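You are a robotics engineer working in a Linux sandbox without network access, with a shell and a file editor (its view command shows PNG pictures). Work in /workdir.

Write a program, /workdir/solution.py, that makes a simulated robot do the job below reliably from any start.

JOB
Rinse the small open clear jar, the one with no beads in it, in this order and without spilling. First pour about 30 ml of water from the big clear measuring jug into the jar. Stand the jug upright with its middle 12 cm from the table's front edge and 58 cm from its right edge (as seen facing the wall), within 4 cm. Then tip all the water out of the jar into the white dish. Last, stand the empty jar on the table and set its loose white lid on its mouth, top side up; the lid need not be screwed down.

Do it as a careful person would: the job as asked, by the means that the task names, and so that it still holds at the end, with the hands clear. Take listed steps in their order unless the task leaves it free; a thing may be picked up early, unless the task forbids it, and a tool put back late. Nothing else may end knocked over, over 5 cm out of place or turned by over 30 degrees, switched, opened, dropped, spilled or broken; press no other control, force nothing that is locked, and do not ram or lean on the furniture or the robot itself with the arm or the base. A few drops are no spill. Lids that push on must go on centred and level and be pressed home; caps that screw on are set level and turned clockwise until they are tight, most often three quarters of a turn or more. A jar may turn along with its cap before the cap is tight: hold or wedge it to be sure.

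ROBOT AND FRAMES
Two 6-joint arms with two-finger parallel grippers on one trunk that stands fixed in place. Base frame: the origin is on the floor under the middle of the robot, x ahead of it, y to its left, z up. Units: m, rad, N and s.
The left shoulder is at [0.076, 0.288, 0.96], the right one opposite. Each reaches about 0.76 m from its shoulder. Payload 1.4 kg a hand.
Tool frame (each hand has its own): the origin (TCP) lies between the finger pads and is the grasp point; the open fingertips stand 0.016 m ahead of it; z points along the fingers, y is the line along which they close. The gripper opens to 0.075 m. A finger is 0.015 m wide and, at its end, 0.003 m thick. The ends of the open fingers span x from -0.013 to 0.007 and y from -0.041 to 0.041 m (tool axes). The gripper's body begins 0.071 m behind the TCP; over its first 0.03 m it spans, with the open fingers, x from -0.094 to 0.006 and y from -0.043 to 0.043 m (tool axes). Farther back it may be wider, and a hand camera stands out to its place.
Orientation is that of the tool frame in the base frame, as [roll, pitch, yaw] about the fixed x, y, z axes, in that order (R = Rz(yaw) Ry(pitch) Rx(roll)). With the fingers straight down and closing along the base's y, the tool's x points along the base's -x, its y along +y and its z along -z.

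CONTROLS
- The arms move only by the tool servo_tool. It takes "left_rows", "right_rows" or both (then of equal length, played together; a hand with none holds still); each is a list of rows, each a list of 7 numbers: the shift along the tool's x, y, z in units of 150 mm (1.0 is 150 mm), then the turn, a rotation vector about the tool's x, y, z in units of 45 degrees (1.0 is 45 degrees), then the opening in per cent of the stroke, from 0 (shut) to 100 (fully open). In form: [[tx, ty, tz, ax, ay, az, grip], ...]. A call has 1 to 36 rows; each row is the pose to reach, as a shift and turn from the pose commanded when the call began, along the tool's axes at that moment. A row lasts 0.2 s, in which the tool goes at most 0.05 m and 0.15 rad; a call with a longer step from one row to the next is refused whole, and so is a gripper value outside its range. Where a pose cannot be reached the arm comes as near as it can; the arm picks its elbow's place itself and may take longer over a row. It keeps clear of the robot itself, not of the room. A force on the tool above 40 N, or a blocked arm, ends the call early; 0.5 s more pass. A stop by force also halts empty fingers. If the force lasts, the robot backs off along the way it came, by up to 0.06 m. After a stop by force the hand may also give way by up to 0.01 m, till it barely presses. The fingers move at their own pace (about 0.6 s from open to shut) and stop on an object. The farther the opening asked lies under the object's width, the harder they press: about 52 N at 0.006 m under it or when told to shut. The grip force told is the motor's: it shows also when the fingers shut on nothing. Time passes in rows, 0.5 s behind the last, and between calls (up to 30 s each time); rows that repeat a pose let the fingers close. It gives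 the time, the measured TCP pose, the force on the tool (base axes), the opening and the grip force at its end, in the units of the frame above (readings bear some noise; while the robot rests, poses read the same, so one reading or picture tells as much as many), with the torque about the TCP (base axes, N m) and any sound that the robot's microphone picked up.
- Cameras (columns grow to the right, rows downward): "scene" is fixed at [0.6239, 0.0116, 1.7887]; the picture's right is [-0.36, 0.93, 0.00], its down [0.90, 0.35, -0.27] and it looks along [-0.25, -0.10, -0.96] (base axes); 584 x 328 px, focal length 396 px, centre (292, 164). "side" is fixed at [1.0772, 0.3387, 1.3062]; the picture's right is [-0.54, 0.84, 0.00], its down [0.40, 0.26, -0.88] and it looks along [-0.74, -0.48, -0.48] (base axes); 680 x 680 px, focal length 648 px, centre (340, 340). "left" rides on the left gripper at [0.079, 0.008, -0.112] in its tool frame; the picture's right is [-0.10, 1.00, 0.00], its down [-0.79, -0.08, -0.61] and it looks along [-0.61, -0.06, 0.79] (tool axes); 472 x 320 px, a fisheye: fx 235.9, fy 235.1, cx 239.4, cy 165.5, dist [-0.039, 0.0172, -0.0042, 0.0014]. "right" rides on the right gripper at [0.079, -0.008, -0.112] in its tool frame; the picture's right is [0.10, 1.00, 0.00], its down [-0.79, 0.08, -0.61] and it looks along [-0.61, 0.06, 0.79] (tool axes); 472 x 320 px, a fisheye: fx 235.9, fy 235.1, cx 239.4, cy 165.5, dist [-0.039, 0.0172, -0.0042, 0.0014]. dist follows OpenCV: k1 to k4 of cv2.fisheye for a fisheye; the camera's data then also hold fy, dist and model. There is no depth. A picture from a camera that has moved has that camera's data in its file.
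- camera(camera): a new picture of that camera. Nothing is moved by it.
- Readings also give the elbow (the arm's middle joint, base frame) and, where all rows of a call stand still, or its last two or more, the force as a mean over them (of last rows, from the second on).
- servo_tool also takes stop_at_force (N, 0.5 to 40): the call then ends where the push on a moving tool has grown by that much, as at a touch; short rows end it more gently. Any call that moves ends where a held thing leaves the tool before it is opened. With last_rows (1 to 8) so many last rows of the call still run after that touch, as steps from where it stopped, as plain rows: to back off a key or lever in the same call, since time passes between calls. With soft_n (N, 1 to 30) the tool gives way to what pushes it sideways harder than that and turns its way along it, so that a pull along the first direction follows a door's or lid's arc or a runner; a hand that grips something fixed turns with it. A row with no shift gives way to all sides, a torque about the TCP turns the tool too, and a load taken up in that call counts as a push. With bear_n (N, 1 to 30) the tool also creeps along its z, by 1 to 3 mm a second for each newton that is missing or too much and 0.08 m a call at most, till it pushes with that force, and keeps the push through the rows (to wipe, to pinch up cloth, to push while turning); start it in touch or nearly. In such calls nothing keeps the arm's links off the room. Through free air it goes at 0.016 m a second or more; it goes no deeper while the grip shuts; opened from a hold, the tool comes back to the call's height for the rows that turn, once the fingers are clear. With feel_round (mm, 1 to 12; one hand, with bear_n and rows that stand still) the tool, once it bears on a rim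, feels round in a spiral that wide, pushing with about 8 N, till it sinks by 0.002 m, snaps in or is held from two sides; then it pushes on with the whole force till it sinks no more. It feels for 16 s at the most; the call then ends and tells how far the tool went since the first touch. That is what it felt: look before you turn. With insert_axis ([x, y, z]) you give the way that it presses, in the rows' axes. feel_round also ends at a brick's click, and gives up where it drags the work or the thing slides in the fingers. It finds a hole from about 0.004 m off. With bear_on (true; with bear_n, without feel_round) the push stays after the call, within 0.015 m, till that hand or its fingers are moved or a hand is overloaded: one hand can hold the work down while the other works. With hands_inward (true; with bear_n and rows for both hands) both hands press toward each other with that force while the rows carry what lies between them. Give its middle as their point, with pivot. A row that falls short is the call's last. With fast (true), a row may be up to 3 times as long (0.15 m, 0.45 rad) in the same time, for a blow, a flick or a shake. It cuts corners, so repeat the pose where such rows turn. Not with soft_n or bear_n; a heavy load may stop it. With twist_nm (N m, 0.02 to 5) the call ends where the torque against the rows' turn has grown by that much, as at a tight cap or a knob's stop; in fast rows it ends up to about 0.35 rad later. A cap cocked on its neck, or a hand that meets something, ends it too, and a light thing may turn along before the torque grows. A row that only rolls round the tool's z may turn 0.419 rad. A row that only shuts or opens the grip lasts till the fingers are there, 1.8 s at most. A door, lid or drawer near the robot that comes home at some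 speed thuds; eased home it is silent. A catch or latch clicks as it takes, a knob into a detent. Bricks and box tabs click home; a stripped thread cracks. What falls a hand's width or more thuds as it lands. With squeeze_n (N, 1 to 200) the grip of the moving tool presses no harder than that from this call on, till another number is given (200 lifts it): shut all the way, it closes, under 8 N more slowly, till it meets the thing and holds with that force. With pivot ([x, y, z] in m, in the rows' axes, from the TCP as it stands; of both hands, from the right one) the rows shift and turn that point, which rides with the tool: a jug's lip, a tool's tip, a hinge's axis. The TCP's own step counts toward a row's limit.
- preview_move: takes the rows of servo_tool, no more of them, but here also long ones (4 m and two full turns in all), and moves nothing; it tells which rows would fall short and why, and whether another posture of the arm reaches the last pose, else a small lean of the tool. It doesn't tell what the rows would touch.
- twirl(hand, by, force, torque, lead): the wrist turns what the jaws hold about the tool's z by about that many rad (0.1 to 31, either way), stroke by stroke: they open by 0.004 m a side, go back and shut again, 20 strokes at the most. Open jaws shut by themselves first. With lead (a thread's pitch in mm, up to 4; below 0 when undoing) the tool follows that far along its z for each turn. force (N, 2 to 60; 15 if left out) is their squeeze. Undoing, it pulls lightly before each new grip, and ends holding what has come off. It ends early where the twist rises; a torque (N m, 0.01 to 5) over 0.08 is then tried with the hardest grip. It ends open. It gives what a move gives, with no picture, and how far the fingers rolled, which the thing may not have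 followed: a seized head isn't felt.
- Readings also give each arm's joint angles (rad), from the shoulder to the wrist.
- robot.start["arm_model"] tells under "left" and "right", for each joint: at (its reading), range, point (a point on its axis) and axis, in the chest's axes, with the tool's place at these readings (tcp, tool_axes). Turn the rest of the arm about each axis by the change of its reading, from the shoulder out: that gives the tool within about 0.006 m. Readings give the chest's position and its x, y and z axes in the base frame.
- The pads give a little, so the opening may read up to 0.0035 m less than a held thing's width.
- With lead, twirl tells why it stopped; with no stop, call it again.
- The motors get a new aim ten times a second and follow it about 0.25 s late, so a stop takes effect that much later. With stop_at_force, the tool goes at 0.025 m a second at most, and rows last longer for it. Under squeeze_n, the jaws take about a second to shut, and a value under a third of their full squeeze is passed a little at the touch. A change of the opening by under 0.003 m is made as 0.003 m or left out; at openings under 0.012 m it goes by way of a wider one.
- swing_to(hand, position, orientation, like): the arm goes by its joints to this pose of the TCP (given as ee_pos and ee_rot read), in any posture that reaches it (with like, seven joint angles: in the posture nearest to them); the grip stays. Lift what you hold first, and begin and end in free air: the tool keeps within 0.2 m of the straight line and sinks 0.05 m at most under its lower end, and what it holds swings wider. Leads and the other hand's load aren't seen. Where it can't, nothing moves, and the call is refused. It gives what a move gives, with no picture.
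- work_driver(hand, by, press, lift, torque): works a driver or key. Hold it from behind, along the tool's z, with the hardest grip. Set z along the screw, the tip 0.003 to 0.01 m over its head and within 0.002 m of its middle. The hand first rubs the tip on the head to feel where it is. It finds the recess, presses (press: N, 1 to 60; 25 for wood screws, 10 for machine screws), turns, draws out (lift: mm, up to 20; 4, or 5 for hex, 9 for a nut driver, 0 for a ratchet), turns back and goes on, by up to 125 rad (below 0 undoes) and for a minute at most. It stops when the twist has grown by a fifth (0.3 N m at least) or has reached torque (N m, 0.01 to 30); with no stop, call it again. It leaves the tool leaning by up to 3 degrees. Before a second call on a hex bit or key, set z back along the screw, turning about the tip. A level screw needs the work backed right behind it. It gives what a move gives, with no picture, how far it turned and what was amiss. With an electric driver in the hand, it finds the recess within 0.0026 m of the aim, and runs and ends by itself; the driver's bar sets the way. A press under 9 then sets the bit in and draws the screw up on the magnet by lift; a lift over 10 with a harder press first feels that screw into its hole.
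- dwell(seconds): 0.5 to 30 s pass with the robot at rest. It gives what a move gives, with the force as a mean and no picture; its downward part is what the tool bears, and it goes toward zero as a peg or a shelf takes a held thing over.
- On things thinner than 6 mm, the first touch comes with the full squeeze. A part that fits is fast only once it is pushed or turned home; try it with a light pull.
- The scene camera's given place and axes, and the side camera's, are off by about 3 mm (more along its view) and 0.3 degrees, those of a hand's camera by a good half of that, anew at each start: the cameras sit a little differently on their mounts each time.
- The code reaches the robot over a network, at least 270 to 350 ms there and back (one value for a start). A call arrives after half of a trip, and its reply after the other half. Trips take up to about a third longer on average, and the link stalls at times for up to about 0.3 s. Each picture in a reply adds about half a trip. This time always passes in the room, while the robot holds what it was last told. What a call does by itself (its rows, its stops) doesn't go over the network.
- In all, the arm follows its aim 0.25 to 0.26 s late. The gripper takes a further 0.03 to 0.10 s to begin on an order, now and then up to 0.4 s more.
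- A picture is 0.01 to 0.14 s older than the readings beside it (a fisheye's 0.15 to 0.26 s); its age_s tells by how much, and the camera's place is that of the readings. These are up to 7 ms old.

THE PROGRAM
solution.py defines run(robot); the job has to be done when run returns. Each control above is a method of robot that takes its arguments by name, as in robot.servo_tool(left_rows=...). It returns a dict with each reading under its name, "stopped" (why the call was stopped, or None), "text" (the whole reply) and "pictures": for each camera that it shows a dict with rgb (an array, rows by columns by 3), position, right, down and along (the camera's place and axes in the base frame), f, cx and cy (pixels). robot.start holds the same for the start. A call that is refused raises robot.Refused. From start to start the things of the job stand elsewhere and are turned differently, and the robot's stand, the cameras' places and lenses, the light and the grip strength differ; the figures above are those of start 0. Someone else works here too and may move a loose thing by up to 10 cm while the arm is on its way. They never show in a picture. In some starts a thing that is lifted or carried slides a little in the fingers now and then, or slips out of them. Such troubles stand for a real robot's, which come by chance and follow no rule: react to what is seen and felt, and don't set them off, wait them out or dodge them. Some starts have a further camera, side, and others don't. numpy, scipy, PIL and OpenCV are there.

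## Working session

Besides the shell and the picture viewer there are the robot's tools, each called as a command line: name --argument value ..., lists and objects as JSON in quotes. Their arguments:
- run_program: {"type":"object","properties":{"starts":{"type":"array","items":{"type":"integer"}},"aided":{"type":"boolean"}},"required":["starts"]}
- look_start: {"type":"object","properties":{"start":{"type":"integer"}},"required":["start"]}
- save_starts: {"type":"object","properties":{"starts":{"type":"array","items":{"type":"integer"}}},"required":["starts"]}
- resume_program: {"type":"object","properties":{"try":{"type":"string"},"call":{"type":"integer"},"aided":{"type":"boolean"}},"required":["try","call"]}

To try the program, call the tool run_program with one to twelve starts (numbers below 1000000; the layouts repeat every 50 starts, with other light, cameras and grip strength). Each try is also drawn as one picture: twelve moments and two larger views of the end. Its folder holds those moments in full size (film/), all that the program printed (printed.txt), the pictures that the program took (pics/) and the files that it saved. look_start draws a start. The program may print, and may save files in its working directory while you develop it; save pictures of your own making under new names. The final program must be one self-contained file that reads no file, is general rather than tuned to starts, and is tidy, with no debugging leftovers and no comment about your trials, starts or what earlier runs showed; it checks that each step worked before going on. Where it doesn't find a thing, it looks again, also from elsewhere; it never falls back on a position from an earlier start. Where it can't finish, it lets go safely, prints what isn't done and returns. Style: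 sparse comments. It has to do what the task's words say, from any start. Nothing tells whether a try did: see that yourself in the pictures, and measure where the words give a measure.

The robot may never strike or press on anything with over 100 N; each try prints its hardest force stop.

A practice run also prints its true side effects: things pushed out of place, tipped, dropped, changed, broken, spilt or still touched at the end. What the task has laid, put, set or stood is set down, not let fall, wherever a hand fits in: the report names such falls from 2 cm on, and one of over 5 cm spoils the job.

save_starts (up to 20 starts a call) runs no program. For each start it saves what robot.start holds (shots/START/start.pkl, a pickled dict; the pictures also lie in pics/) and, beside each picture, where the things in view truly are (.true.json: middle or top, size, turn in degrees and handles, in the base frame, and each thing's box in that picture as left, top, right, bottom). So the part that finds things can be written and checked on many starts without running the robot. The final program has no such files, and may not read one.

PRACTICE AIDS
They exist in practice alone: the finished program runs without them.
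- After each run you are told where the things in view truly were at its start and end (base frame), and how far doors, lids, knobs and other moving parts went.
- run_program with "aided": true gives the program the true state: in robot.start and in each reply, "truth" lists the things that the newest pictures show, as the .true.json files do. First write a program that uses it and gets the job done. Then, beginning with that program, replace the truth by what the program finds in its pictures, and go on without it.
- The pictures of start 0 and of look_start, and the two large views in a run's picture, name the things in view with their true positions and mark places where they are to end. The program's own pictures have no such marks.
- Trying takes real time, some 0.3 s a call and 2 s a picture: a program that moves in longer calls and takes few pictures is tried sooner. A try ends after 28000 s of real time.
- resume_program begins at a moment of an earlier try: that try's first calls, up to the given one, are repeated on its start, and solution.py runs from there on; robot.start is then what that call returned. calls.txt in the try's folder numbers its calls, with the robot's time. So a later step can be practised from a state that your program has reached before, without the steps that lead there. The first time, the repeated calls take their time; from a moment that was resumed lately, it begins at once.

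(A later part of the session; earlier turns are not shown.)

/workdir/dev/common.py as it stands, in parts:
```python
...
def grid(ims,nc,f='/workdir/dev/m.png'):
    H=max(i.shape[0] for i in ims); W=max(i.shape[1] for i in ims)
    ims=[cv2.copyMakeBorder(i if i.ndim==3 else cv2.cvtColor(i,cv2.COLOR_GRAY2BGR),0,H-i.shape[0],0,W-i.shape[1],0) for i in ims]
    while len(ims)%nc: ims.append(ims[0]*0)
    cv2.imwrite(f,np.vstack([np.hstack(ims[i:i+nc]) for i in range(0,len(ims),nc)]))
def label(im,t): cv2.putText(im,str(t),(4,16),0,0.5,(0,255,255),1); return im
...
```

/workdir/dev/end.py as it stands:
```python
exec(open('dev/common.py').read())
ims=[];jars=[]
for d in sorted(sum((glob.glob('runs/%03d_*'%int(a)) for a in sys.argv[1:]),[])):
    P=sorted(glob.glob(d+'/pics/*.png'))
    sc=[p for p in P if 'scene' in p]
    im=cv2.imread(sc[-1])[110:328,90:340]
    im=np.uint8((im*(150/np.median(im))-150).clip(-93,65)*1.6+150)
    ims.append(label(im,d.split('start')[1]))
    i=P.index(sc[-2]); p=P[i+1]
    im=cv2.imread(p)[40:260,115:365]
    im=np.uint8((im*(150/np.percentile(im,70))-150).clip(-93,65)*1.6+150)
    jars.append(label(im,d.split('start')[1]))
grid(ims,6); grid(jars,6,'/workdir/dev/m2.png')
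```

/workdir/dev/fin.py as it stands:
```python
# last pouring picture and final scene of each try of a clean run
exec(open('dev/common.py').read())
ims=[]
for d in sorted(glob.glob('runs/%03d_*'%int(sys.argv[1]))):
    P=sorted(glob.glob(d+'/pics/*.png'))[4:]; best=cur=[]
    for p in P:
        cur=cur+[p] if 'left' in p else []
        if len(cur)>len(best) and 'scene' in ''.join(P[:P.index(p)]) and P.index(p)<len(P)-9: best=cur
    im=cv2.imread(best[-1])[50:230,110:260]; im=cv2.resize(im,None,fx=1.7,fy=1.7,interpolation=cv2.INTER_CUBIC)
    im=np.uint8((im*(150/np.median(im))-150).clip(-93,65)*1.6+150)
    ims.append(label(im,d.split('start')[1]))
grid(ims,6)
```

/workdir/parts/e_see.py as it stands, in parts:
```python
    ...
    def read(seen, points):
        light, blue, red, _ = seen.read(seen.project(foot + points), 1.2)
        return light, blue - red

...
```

run_program --starts '[2333,2434,2535,2637,2738,2839,2941,3042,3144,3247,3348,3449]'

```text
start 2333: the program ran to its end; ended at 464 s after 191 calls; force stops 0; side effects: none; picture: runs/064_start2333/film.png
truly, at the start (base frame, m): water jug middle [0.609, -0.173, 0.832], turned 90.0 degrees; spare bead jar middle [0.554, 0.085, 0.789], turned 57.0 degrees; work table top [0.8, 0.1, 0.76], turned -90.0 degrees; sorting dish middle [0.549, 0.294, 0.772], turned -148.0 degrees; jar lid middle [0.5, 0.2, 0.766], turned -90.0 degrees; sponge middle [0.73, -0.43, 0.776]; brass bangle middle [0.77, -0.32, 0.762], turned -90.0 degrees; steel bangle middle [0.8, -0.235, 0.762], turned -90.0 degrees; round-nose pliers handle middle [0.682, -0.005, 0.766], turned to -0.0 degrees (shut 0.0, open 15.0); round-nose pliers middle [0.707, -0.001, 0.766], turned -90.0 degrees
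truly, at the end (base frame, m): water jug middle [0.508, -0.065, 0.832], turned -119.0 degrees; spare bead jar middle [0.534, 0.114, 0.789], turned 124.0 degrees; work table top [0.8, 0.1, 0.76], turned -90.0 degrees; sorting dish middle [0.549, 0.294, 0.772], turned -148.0 degrees; jar lid middle [0.534, 0.114, 0.818], turned -92.0 degrees
truly, parts that move: round-nose pliers handle turns from 0 (shut) to 15 (open) degrees: -0 at the start, -0 to -0 on the way, -0 at the end; flat-nose pliers handle turns from 0 (shut) to 24 (open) degrees: -0 at the start, -0 to -0 on the way, -0 at the end; kitchen scale tare button slides from 0 (shut) to 2 (open) mm: -0 at the start, -0 to -0 on the way, -0 at the end
About 30 ml are in the jar.
While standing the jug at its place: the right arm stopped: out of reach.
While emptying the jar into the dish: the left arm stopped: it lost the jar.
Done.

start 2434: the program ran to its end; ended at 367 s after 154 calls; force stops 0; side effects: none; picture: runs/064_start2434/film.png
truly, at the start (base frame, m): water jug middle [0.514, -0.283, 0.832], turned 41.0 degrees; spare bead jar middle [0.472, 0.046, 0.789], turned 179.0 degrees; work table top [0.7, 0.0, 0.76], turned -90.0 degrees; sorting dish middle [0.457, 0.205, 0.772], turned -25.0 degrees; jar lid middle [0.4, 0.1, 0.766], turned -90.0 degrees; sorting dish middle [0.63, 0.33, 0.772], turned -90.0 degrees; round-nose pliers handle middle [0.582, -0.105, 0.766], turned to -0.0 degrees (shut 0.0, open 15.0); round-nose pliers middle [0.607, -0.101, 0.766], turned -90.0 degrees; brass bangle middle [0.67, -0.42, 0.762], turned -90.0 degrees; steel bangle middle [0.7, -0.335, 0.762], turned -90.0 degrees; kitchen scale tare button middle [0.574,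 0.565, 0.779], slid to -0.0 (shut 0.0, open 0.002); sponge middle [0.63, -0.53, 0.776]; sorting dish middle [0.71, 0.42, 0.772], turned -90.0 degrees; kitchen scale middle [0.66, 0.62, 0.769], turned -90.0 degrees; heart charm middle [0.8, -0.172, 0.77], turned 20.0 degrees; gift box lid middle [0.82, -0.36, 0.781], turned -90.0 degrees
truly, at the end (base frame, m): water jug middle [0.425, -0.165, 0.832], turned -122.0 degrees; spare bead jar middle [0.501, 0.098, 0.789], turned -109.0 degrees; work table top [0.7, 0.0, 0.76], turned -90.0 degrees; sorting dish middle [0.457, 0.205, 0.772], turned -25.0 degrees; jar lid middle [0.501, 0.098, 0.818], turned -90.0 degrees
truly, parts that move: round-nose pliers handle turns from 0 (shut) to 15 (open) degrees: -0 at the start, -0 to -0 on the way, -0 at the end; kitchen scale tare button slides from 0 (shut) to 2 (open) mm: -0 at the start, -0 to -0 on the way, -0 at the end; bead drop turns from -125 (shut) to 125 (open) degrees: -101.1 at the start, -101.1 to -101.1 on the way, -101.1 at the end; cleaner time key slides from 0 (shut) to 2 (open) mm: -0 at the start, -0 to -0 on the way, -0 at the end; flat-nose pliers handle turns from 0 (shut) to 24 (open) degrees: -0 at the start, -0 to -0 on the way, -0 at the end; bead drop turns from -125 (shut) to 144 (open) degrees: 135.7 at the start, 135.7 to 135.7 on the way, 135.7 at the end
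About 30 ml are in the jar.
Done.

start 2535: the program ran to its end; ended at 418 s after 173 calls; force stops 0; side effects: none; picture: runs/064_start2535/film.png
truly, at the start (base frame, m): water jug middle [0.569, -0.258, 0.832], turned -107.0 degrees; spare bead jar middle [0.635, 0.066, 0.789], turned -84.0 degrees; work table top [0.8, 0.05, 0.76], turned -90.0 degrees; sorting dish middle [0.505, 0.251, 0.772], turned 20.0 degrees; jar lid middle [0.5, 0.15, 0.766], turned -90.0 degrees
truly, at the end (base frame, m): water jug middle [0.512, -0.12, 0.832], turned -120.0 degrees; spare bead jar middle [0.499, 0.058, 0.789], turned 15.0 degrees; work table top [0.8, 0.05, 0.76], turned -90.0 degrees; sorting dish middle [0.505, 0.251, 0.772], turned 20.0 degrees; jar lid middle [0.499, 0.058, 0.818], turned -89.0 degrees
truly, parts that move: round-nose pliers handle turns from 0 (shut) to 15 (open) degrees: -0 at the start, -0 to -0 on the way, -0 at the end; bead drop turns from -125 (shut) to 125 (open) degrees: -101.1 at the start, -101.1 to -101.1 on the way, -101.1 at the end; kitchen scale tare button slides from 0 (shut) to 2 (open) mm: -0 at the start, -0 to -0 on the way, -0 at the end
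About 29 ml are in the jar.
Done.

start 2637: the program ran to its end; ended at 314 s after 147 calls; force stops 0; side effects: none; picture: runs/064_start2637/film.png
truly, at the start (base frame, m): water jug middle [0.591, -0.164, 0.832], turned 180.0 degrees; spare bead jar middle [0.468, 0.098, 0.789], turned -128.0 degrees; work table top [0.8, 0.1, 0.76], turned -90.0 degrees; sorting dish middle [0.61, 0.342, 0.772], turned -53.0 degrees; jar lid middle [0.5, 0.2, 0.766], turned -90.0 degrees; sponge middle [0.73, -0.43, 0.776]; brass bangle middle [0.77, -0.32, 0.762], turned -90.0 degrees; steel bangle middle [0.8, -0.235, 0.762], turned -90.0 degrees; round-nose pliers handle middle [0.682, -0.005, 0.766], turned to -0.0 degrees (shut 0.0, open 15.0); round-nose pliers middle [0.707, -0.001, 0.766], turned -90.0 degrees
truly, at the end (base frame, m): water jug middle [0.515, -0.071, 0.832], turned -100.0 degrees; spare bead jar middle [0.56, 0.144, 0.789], turned -151.0 degrees; work table top [0.8, 0.1, 0.76], turned -90.0 degrees; sorting dish middle [0.61, 0.342, 0.772], turned -53.0 degrees; jar lid middle [0.56, 0.144, 0.818], turned -75.0 degrees
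truly, parts that move: round-nose pliers handle turns from 0 (shut) to 15 (open) degrees: -0 at the start, -0 to -0 on the way, -0 at the end; bead drop turns from -125 (shut) to 125 (open) degrees: -101.1 at the start, -101.1 to -101.1 on the way, -101.1 at the end; bead drop turns from -125 (shut) to 125 (open) degrees: -67.2 at the start, -67.2 to -67.2 on the way, -67.2 at the end; bead drop turns from -125 (shut) to 125 (open) degrees: 101 at the start, 101 to 101 on the way, 101 at the end; bead drop turns from -125 (shut) to 125 (open) degrees: -101.1 at the start, -101.1 to -101.1 on the way, -101.1 at the end; kitchen scale tare button slides from 0 (shut) to 2 (open) mm: -0 at the start, -0 to -0 on the way, -0 at the end
About 31 ml are in the jar.
Done.

start 2738: the program ran to its end; ended at 371 s after 164 calls; force stops 0; side effects: none; picture: runs/064_start2738/film.png
truly, at the start (base frame, m): water jug middle [0.63, -0.282, 0.832], turned 105.0 degrees; spare bead jar middle [0.447, 0.004, 0.789], turned -112.0 degrees; work table top [0.8, 0.0, 0.76], turned -90.0 degrees; sorting dish middle [0.523, 0.252, 0.772], turned 36.0 degrees; jar lid middle [0.5, 0.1, 0.766], turned -90.0 degrees
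truly, at the end (base frame, m): water jug middle [0.518, -0.168, 0.832], turned -110.0 degrees; spare bead jar middle [0.502, 0.003, 0.789], turned -162.0 degrees; work table top [0.8, 0.0, 0.76], turned -90.0 degrees; sorting dish middle [0.523, 0.252, 0.772], turned 36.0 degrees; jar lid middle [0.502, 0.003, 0.818], turned -99.0 degrees
truly, parts that move: kitchen scale tare button slides from 0 (shut) to 2 (open) mm: -0 at the start, -0 to -0 on the way, -0 at the end; round-nose pliers handle turns from 0 (shut) to 15 (open) degrees: -0 at the start, -0 to -0 on the way, -0 at the end; flat-nose pliers handle turns from 0 (shut) to 24 (open) degrees: -0 at the start, -0 to -0 on the way, -0 at the end
About 29 ml are in the jar.
Done.

start 2839: the program ran to its end; ended at 404 s after 169 calls; force stops 0; side effects: none; picture: runs/064_start2839/film.png
truly, at the start (base frame, m): water jug middle [0.424, -0.228, 0.832], turned -64.0 degrees; spare bead jar middle [0.607, 0.066, 0.789], turned -175.0 degrees; work table top [0.75, 0.05, 0.76], turned -90.0 degrees; sorting dish middle [0.564, 0.284, 0.772], turned -79.0 degrees; jar lid middle [0.45, 0.15, 0.766], turned -90.0 degrees; round-nose pliers handle middle [0.632, -0.055, 0.766], turned to -0.0 degrees (shut 0.0, open 15.0); sponge middle [0.68, -0.48, 0.776]; round-nose pliers middle [0.657, -0.051, 0.766], turned -90.0 degrees
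truly, at the end (base frame, m): water jug middle [0.471, -0.12, 0.832], turned -131.0 degrees; spare bead jar middle [0.535, 0.097, 0.789], turned 143.0 degrees; work table top [0.75, 0.05, 0.76], turned -90.0 degrees; sorting dish middle [0.564, 0.284, 0.772], turned -79.0 degrees; jar lid middle [0.535, 0.097, 0.818], turned -95.0 degrees
truly, parts that move: round-nose pliers handle turns from 0 (shut) to 15 (open) degrees: -0 at the start, -0 to -0 on the way, -0 at the end; bead drop turns from -125 (shut) to 125 (open) degrees: -101.1 at the start, -101.1 to -101.1 on the way, -101.1 at the end
About 29 ml are in the jar.
Done.

start 2941: the program ran to its end; ended at 351 s after 158 calls; force stops 0; side effects: none; picture: runs/064_start2941/film.png
truly, at the start (base frame, m): water jug middle [0.581, -0.23, 0.832], turned 106.0 degrees; spare bead jar middle [0.431, 0.031, 0.789], turned 54.0 degrees; work table top [0.75, 0.05, 0.76], turned -90.0 degrees; sorting dish middle [0.489, 0.271, 0.772], turned 120.0 degrees; jar lid middle [0.45, 0.15, 0.766], turned -90.0 degrees
truly, at the end (base frame, m): water jug middle [0.478, -0.115, 0.832], turned -109.0 degrees; spare bead jar middle [0.55, 0.161, 0.789], turned 153.0 degrees; work table top [0.75, 0.05, 0.76], turned -90.0 degrees; sorting dish middle [0.489, 0.271, 0.772], turned 120.0 degrees; jar lid middle [0.55, 0.161, 0.818], turned -90.0 degrees
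truly, parts that move: round-nose pliers handle turns from 0 (shut) to 15 (open) degrees: -0 at the start, -0 to -0 on the way, -0 at the end; cleaner lid turns from 0 (shut) to 100 (open) degrees: -0 at the start, -0 to -0 on the way, -0 at the end; bead drop turns from -125 (shut) to 125 (open) degrees: -101.1 at the start, -101.1 to -101.1 on the way, -101.1 at the end; flat-nose pliers handle turns from 0 (shut) to 24 (open) degrees: -0 at the start, -0 to -0 on the way, -0 at the end
About 30 ml are in the jar.
Done.

start 3042: the program ran to its end; ended at 356 s after 157 calls; force stops 0; side effects: none; picture: runs/064_start3042/film.png
truly, at the start (base frame, m): water jug middle [0.652, -0.18, 0.832], turned -150.0 degrees; spare bead jar middle [0.551, 0.086, 0.789], turned -177.0 degrees; work table top [0.8, 0.1, 0.76], turned -90.0 degrees; sorting dish middle [0.626, 0.339, 0.772], turned -11.0 degrees; jar lid middle [0.5, 0.2, 0.766], turned -90.0 degrees; sponge middle [0.73, -0.43, 0.776]; brass bangle middle [0.77, -0.32, 0.762], turned -90.0 degrees; steel bangle middle [0.8, -0.235, 0.762], turned -90.0 degrees; round-nose pliers handle middle [0.682, -0.005, 0.766], turned to -0.0 degrees (shut 0.0, open 15.0); round-nose pliers middle [0.707, -0.001, 0.766], turned -90.0 degrees
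truly, at the end (base frame, m): water jug middle [0.516, -0.067, 0.832], turned -112.0 degrees; spare bead jar middle [0.518, 0.279, 0.789], turned 163.0 degrees; work table top [0.8, 0.1, 0.76], turned -90.0 degrees; sorting dish middle [0.626, 0.339, 0.772], turned -11.0 degrees; jar lid middle [0.518, 0.279, 0.818], turned -90.0 degrees
truly, parts that move: round-nose pliers handle turns from 0 (shut) to 15 (open) degrees: -0 at the start, -0 to -0 on the way, -0 at the end; cleaner lid turns from 0 (shut) to 100 (open) degrees: -0 at the start, -0 to -0 on the way, -0 at the end; cleaner start key slides from 0 (shut) to 2 (open) mm: -0 at the start, -0 to -0 on the way, -0 at the end; bead drop turns from -125 (shut) to 125 (open) degrees: -101.1 at the start, -101.1 to -101.1 on the way, -101.1 at the end; bead drop turns from -125 (shut) to 125 (open) degrees: -67.2 at the start, -67.2 to -67.2 on the way, -67.2 at the end; bead drop turns from -125 (shut) to 125 (open) degrees: 101 at the start, 101 to 101 on the way, 101 at the end; bead drop turns from -125 (shut) to 125 (open) degrees: -24.5 at the start, -24.5 to -24.5 on the way, -24.5 at the end; bead drop turns from -136 (shut) to 125 (open) degrees: -128.7 at the start, -128.7 to -128.7 on the way, -128.7 at the end
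While pouring 30 ml into the jar: the jar is not where it was.
About 27 ml are in the jar.
Done.

start 3144: the program ran to its end; ended at 322 s after 149 calls; force stops 0; side effects: none; picture: runs/064_start3144/film.png
truly, at the start (base frame, m): water jug middle [0.537, -0.217, 0.832], turned -173.0 degrees; spare bead jar middle [0.417, 0.054, 0.789], turned 11.0 degrees; work table top [0.75, 0.05, 0.76], turned -90.0 degrees; sorting dish middle [0.491, 0.265, 0.772], turned 85.0 degrees; jar lid middle [0.45, 0.15, 0.766], turned -90.0 degrees
truly, at the end (base frame, m): water jug middle [0.47, -0.112, 0.832], turned -100.0 degrees; spare bead jar middle [0.549, 0.159, 0.789], turned 109.0 degrees; work table top [0.75, 0.05, 0.76], turned -90.0 degrees; sorting dish middle [0.491, 0.265, 0.772], turned 85.0 degrees; jar lid middle [0.549, 0.159, 0.818], turned -90.0 degrees
truly, parts that move: round-nose pliers handle turns from 0 (shut) to 15 (open) degrees: -0 at the start, -0 to -0 on the way, -0 at the end; cleaner start key slides from 0 (shut) to 2 (open) mm: -0 at the start, -0 to -0 on the way, -0 at the end; flat-nose pliers handle turns from 0 (shut) to 24 (open) degrees: -0 at the start, -0 to -0 on the way, -0 at the end
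About 34 ml are in the jar.
Done.

start 3247: the program ran to its end; ended at 394 s after 168 calls; force stops 0; side effects: none; picture: runs/064_start3247/film.png
truly, at the start (base frame, m): water jug middle [0.414, -0.288, 0.832], turned 32.0 degrees; spare bead jar middle [0.337, 0.036, 0.789], turned -79.0 degrees; work table top [0.7, 0.0, 0.76], turned -90.0 degrees; sorting dish middle [0.486, 0.234, 0.772], turned -160.0 degrees; jar lid middle [0.4, 0.1, 0.766], turned -90.0 degrees; steel bangle middle [0.7, -0.335, 0.762], turned -90.0 degrees; round-nose pliers handle middle [0.582, -0.105, 0.766], turned to -0.0 degrees (shut 0.0, open 15.0); brass bangle middle [0.67, -0.42, 0.762], turned -90.0 degrees; round-nose pliers middle [0.607, -0.101, 0.766], turned -90.0 degrees; sorting dish middle [0.63, 0.33, 0.772], turned -90.0 degrees; sponge middle [0.63, -0.53, 0.776]; ear hook middle [0.642, 0.155, 0.761], turned -35.0 degrees; kitchen scale tare button middle [0.574, 0.565, 0.779], slid to -0.0 (shut 0.0, open 0.002); gift box lid middle [0.82, -0.36, 0.781], turned -90.0 degrees; gift box middle [0.82, -0.36, 0.773], turned -90.0 degrees; ear hook middle [0.683, 0.137, 0.761], turned -151.0 degrees
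truly, at the end (base frame, m): water jug middle [0.415, -0.174, 0.832], turned -119.0 degrees; spare bead jar middle [0.375, 0.176, 0.789], turned -131.0 degrees; work table top [0.7, 0.0, 0.76], turned -90.0 degrees; sorting dish middle [0.486, 0.234, 0.772], turned -160.0 degrees; jar lid middle [0.375, 0.176, 0.818], turned -89.0 degrees
truly, parts that move: round-nose pliers handle turns from 0 (shut) to 15 (open) degrees: -0 at the start, -0 to -0 on the way, -0 at the end; kitchen scale tare button slides from 0 (shut) to 2 (open) mm: -0 at the start, -0 to -0 on the way, -0 at the end
About 30 ml are in the jar.
Done.

start 3348: the program ran to its end; ended at 528 s after 215 calls; force stops 0; side effects: none; picture: runs/064_start3348/film.png
truly, at the start (base frame, m): water jug middle [0.66, -0.261, 0.832], turned 2.0 degrees; spare bead jar middle [0.651, -0.092, 0.789], turned 174.0 degrees; work table top [0.8, 0.0, 0.76], turned -90.0 degrees; sorting dish middle [0.492, 0.194, 0.772], turned 107.0 degrees; jar lid middle [0.5, 0.1, 0.766], turned -90.0 degrees
truly, at the end (base frame, m): water jug middle [0.512, -0.168, 0.832], turned -130.0 degrees; spare bead jar middle [0.476, 0.016, 0.789], turned 172.0 degrees; work table top [0.8, 0.0, 0.76], turned -90.0 degrees; sorting dish middle [0.492, 0.194, 0.772], turned 107.0 degrees; jar lid middle [0.476, 0.016, 0.818], turned -70.0 degrees
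truly, parts that move: round-nose pliers handle turns from 0 (shut) to 15 (open) degrees: -0 at the start, -0 to -0 on the way, -0 at the end; cleaner time key slides from 0 (shut) to 2 (open) mm: -0 at the start, -0 to -0 on the way, -0 at the end; cleaner start key slides from 0 (shut) to 2 (open) mm: -0 at the start, -0 to -0 on the way, -0 at the end; bead drop turns from -125 (shut) to 125 (open) degrees: -101.1 at the start, -101.1 to -101.1 on the way, -101.1 at the end; bead drop turns from -125 (shut) to 125 (open) degrees: -67.2 at the start, -67.2 to -67.2 on the way, -67.2 at the end; bead drop turns from -125 (shut) to 125 (open) degrees: 101 at the start, 101 to 101 on the way, 101 at the end; bead drop turns from -125 (shut) to 125 (open) degrees: -24.5 at the start, -24.5 to -24.5 on the way, -24.5 at the end; flat-nose pliers handle turns from 0 (shut) to 24 (open) degrees: -0 at the start, -0 to -0 on the way, -0 at the end
While pouring 30 ml into the jar: the jar is not where it was.
While pouring 30 ml into the jar: the right arm stopped: it lost the jug.
About 31 ml are in the jar.
Done.

start 3449: the program ran to its end; ended at 479 s after 210 calls; force stops 0; side effects: none; picture: runs/064_start3449/film.png
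truly, at the start (base frame, m): water jug middle [0.505, -0.247, 0.832], turned -89.0 degrees; spare bead jar middle [0.381, 0.018, 0.789], turned -70.0 degrees; work table top [0.75, 0.05, 0.76], turned -90.0 degrees; sorting dish middle [0.561, 0.187, 0.772], turned -89.0 degrees; jar lid middle [0.45, 0.15, 0.766], turned -90.0 degrees; sponge middle [0.68, -0.48, 0.776]; brass bangle middle [0.72, -0.37, 0.762], turned -90.0 degrees; round-nose pliers handle middle [0.632, -0.055, 0.766], turned to -0.0 degrees (shut 0.0, open 15.0); steel bangle middle [0.75, -0.285, 0.762], turned -90.0 degrees; round-nose pliers middle [0.657, -0.051, 0.766], turned -90.0 degrees
truly, at the end (base frame, m): water jug middle [0.472, -0.123, 0.832], turned -100.0 degrees; spare bead jar middle [0.493, 0.062, 0.789], turned -128.0 degrees; work table top [0.75, 0.05, 0.76], turned -90.0 degrees; sorting dish middle [0.561, 0.187, 0.772], turned -89.0 degrees; jar lid middle [0.493, 0.062, 0.818], turned -91.0 degrees
truly, parts that move: round-nose pliers handle turns from 0 (shut) to 15 (open) degrees: -0 at the start, -0 to -0 on the way, -0 at the end; kitchen scale tare button slides from 0 (shut) to 2 (open) mm: -0 at the start, -0 to -0 on the way, -0 at the end; cleaner time key slides from 0 (shut) to 2 (open) mm: -0 at the start, -0 to -0 on the way, -0 at the end; cleaner start key slides from 0 (shut) to 2 (open) mm: -0 at the start, -0 to -0 on the way, -0 at the end; bead drop turns from -125 (shut) to 125 (open) degrees: -101.1 at the start, -101.1 to -101.1 on the way, -101.1 at the end; flat-nose pliers handle turns from 0 (shut) to 24 (open) degrees: -0 at the start, -0 to -0 on the way, -0 at the end; top drawer unit drawer slides from 0 (shut) to 455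 (open) mm: 0 at the start, 0 to 0 on the way, 0 at the end
While pouring 30 ml into the jar: the jug has slid too far in the fingers.
About 28 ml are in the jar.
Done.
```

```bash
cd /workdir && python3 dev/wet.py 64 && cp dev/m.png dev/m3.png && python3 dev/end.py 64 && cp dev/m2.png dev/m4.png && python3 dev/fin.py 064 && python3 - <<'E'
import cv2,numpy as np
a=[cv2.imread('/workdir/dev/'+f) for f in ('m3.png','m4.png','m.png')]
cv2.imwrite('/workdir/dev/m5.png',np.vstack([cv2.resize(i,(1440,int(i.shape[0]*1440/i.shape[1]))) for i in a]))
exec(open('/workdir/dev/common.py').read())
P=sorted(glob.glob('/workdir/runs/064_start2333/pics/*.png'))[-16:]
print([os.path.basename(p) for p in P])
ims=[]
for p in P:
    im=cv2.imread(p); im=np.uint8((im*(150/np.percentile(im,70))-150).clip(-93,65)*1.6+150)
    if 'scene' in p: im=im[:320,56:528]
    ims.append(label(im.copy(),os.path.basename(p)))
grid(ims,4,'/workdir/dev/m6.png')
E
grep -n swing runs/064_start2333/calls.txt runs/064_start3348/calls.txt; sed -n 128,165p runs/064_start2333/calls.txt | tr '\n' ';'
```

```text
['153_right.png', '157_left.png', '159_left.png', '161_left.png', '172_scene.png', '174_left.png', '176_left.png', '178_left.png', '184_scene.png', '195_left.png', '197_left.png', '200_left.png', '204_left.png', '215_left.png', '222_left.png', '224_scene.png']
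runs/064_start2333/calls.txt:119:119 249.9 s swing_to
runs/064_start2333/calls.txt:140:140 309.3 s swing_to
runs/064_start3348/calls.txt:56:56 159.2 s swing_to
128 274.7 s camera;129 282.3 s servo_tool;130 287.1 s servo_tool;131 287.4 s camera;132 291.3 s servo_tool;133 291.6 s camera;134 295.9 s servo_tool;135 296.2 s camera;136 299.8 s servo_tool;137 302.8 s servo_tool;138 305.1 s servo_tool;139 308.3 s servo_tool;140 309.3 s swing_to;141 310.6 s servo_tool;142 313.5 s servo_tool;143 320.5 s servo_tool;144 320.9 s camera;145 326.6 s servo_tool;146 326.9 s camera;147 330.0 s servo_tool;148 330.4 s camera;149 334.2 s servo_tool;150 334.6 s camera;151 338.1 s servo_tool;152 341.2 s servo_tool;153 343.1 s servo_tool;154 350.3 s servo_tool;155 350.6 s camera;156 356.0 s servo_tool;157 360.8 s servo_tool;158 364.5 s servo_tool;159 368.3 s dwell;160 375.6 s servo_tool;161 383.1 s servo_tool;162 385.3 s servo_tool;163 386.6 s servo_tool;164 389.4 s servo_tool;165 389.7 s camera;
```

View /workdir/dev/m5.png

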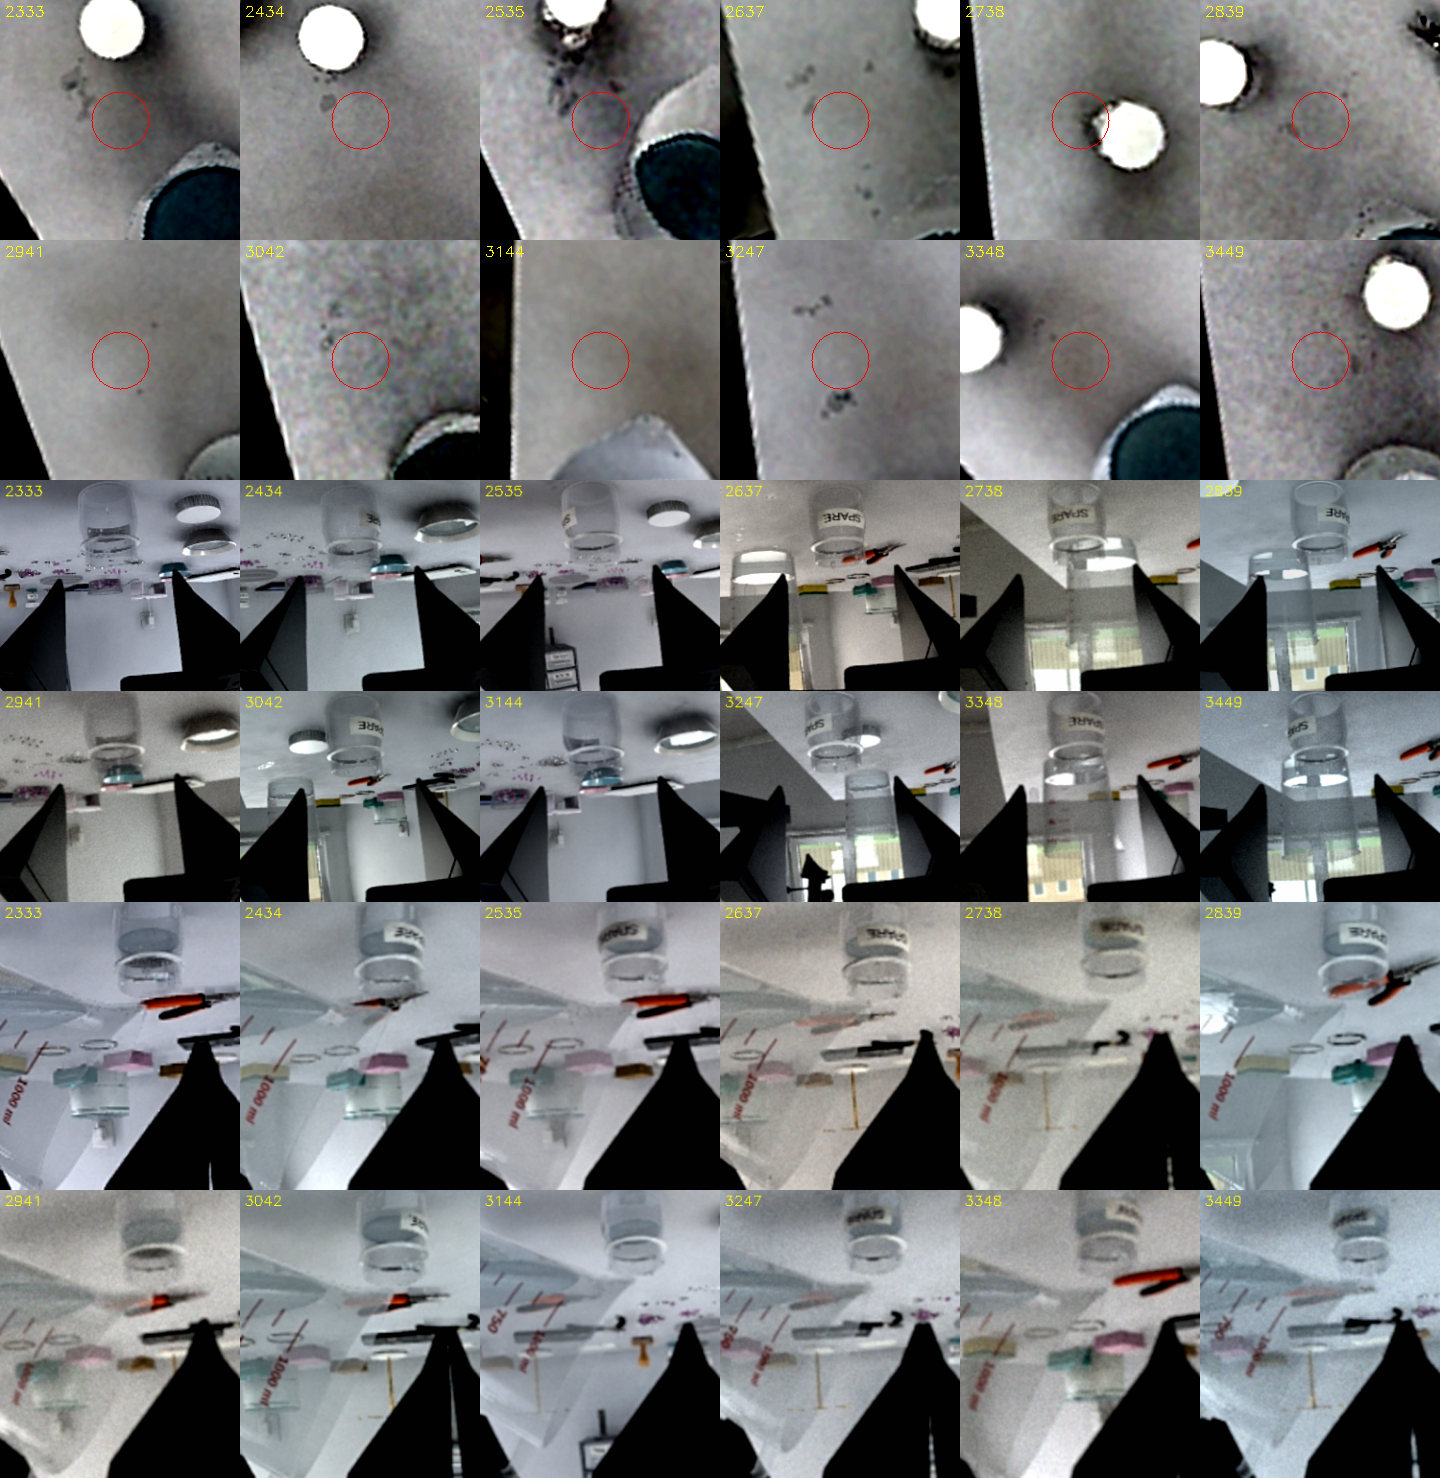

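View /workdir/dev/m6.png

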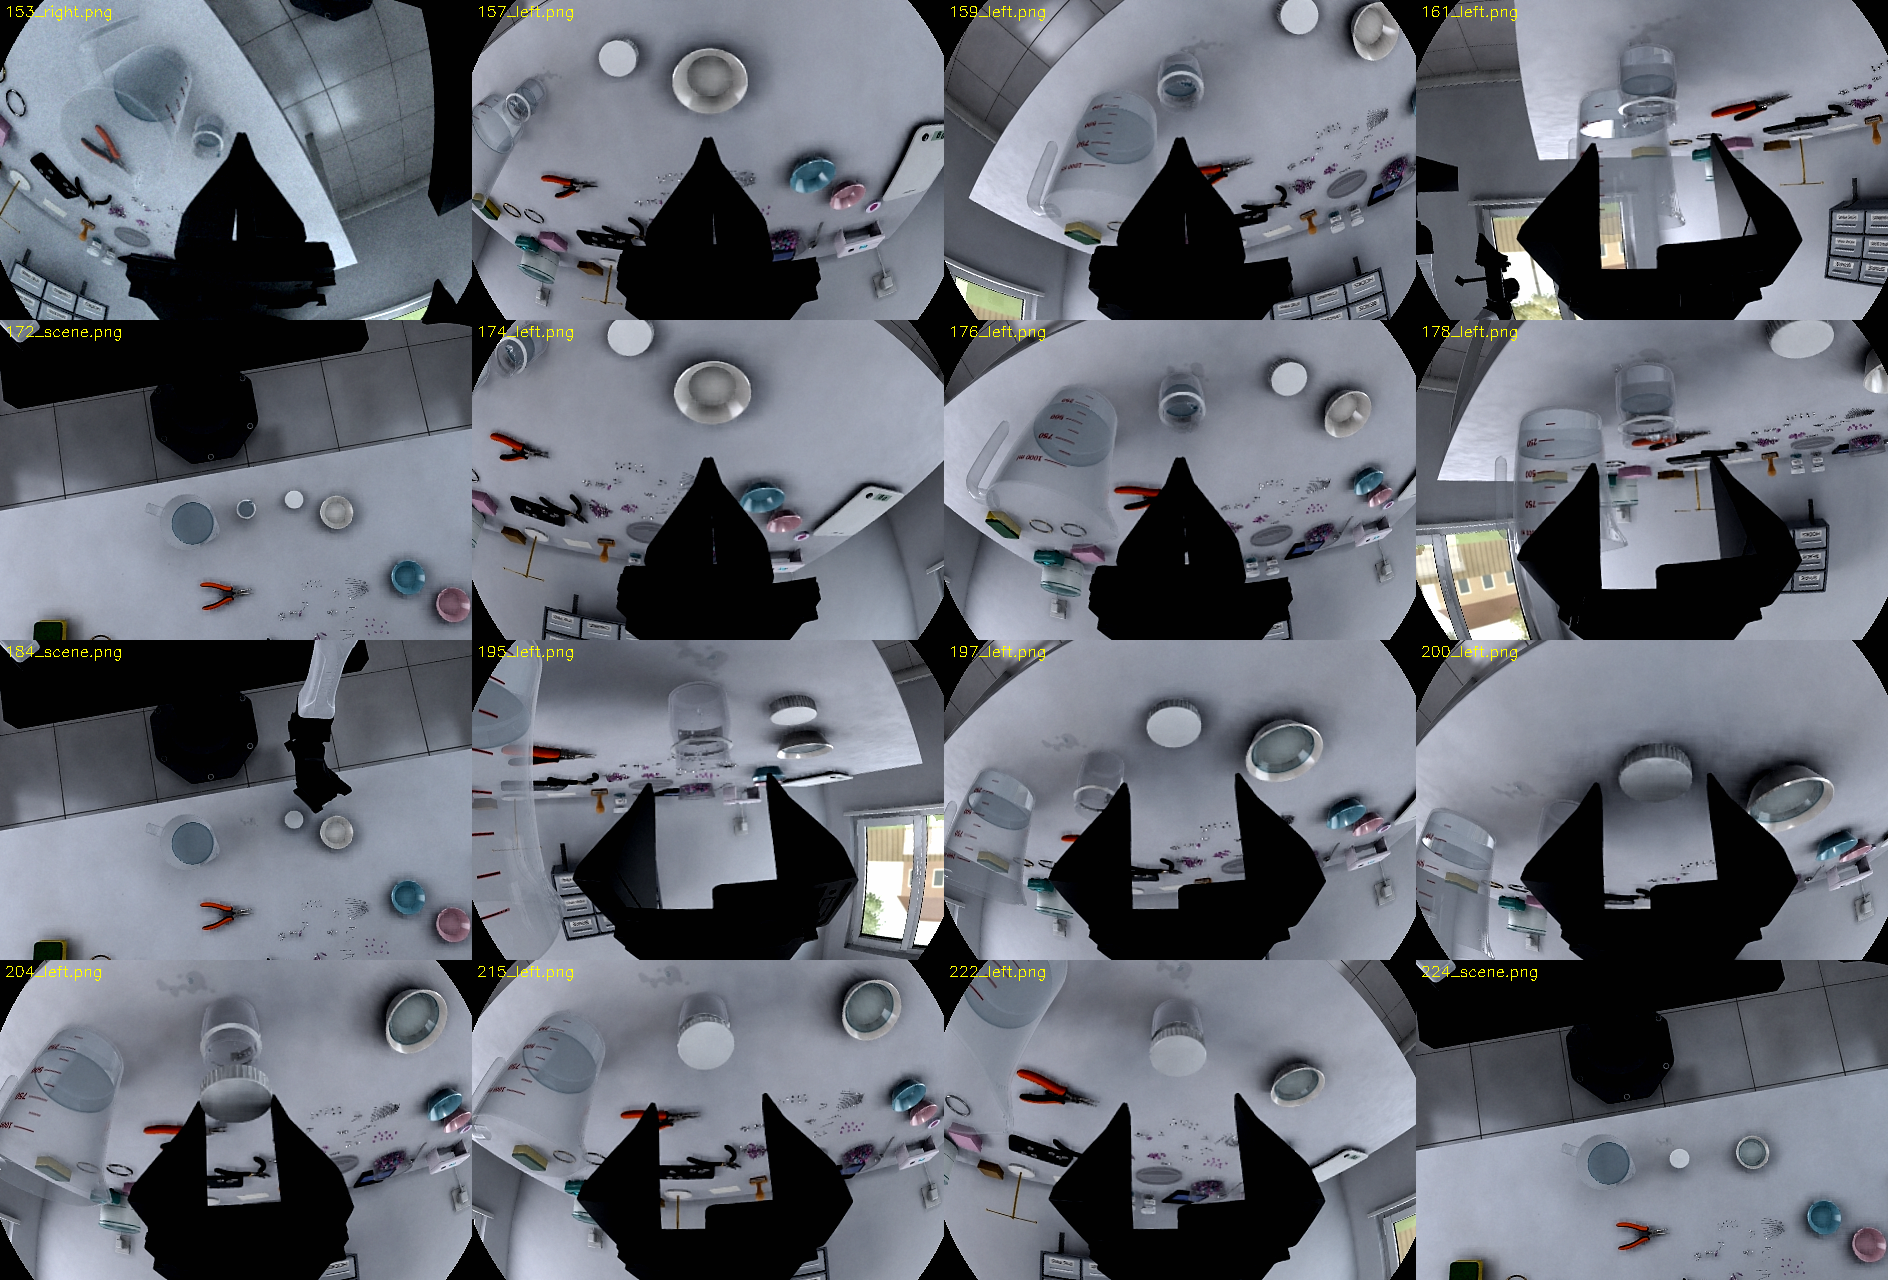

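View /workdir/runs/064_start3348/film.png

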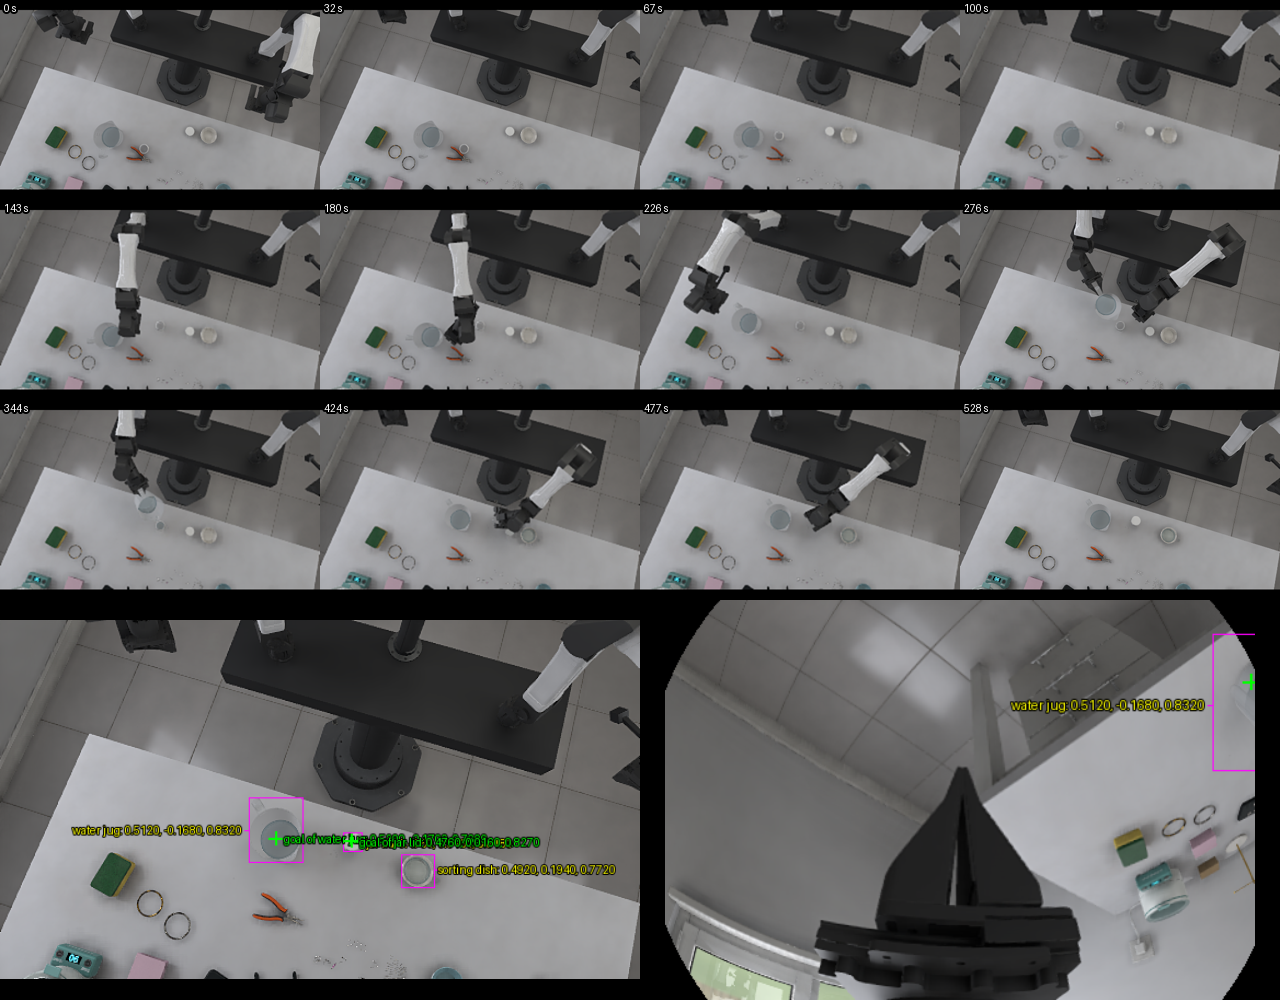

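```bash
cd /workdir && cmp solution.py runs/064_start3449/solution.py && cmp solution.py runs/063_start1117/solution.py && echo "same file as in the last 24 tries" && grep -n "^import\|^from" solution.py; grep -c "truth\|open(\|imwrite\|pickle" solution.py
```

```text
same file as in the last 24 tries
2:import cv2
3:import numpy as np
4:from scipy.spatial.transform import Rotation
0
```

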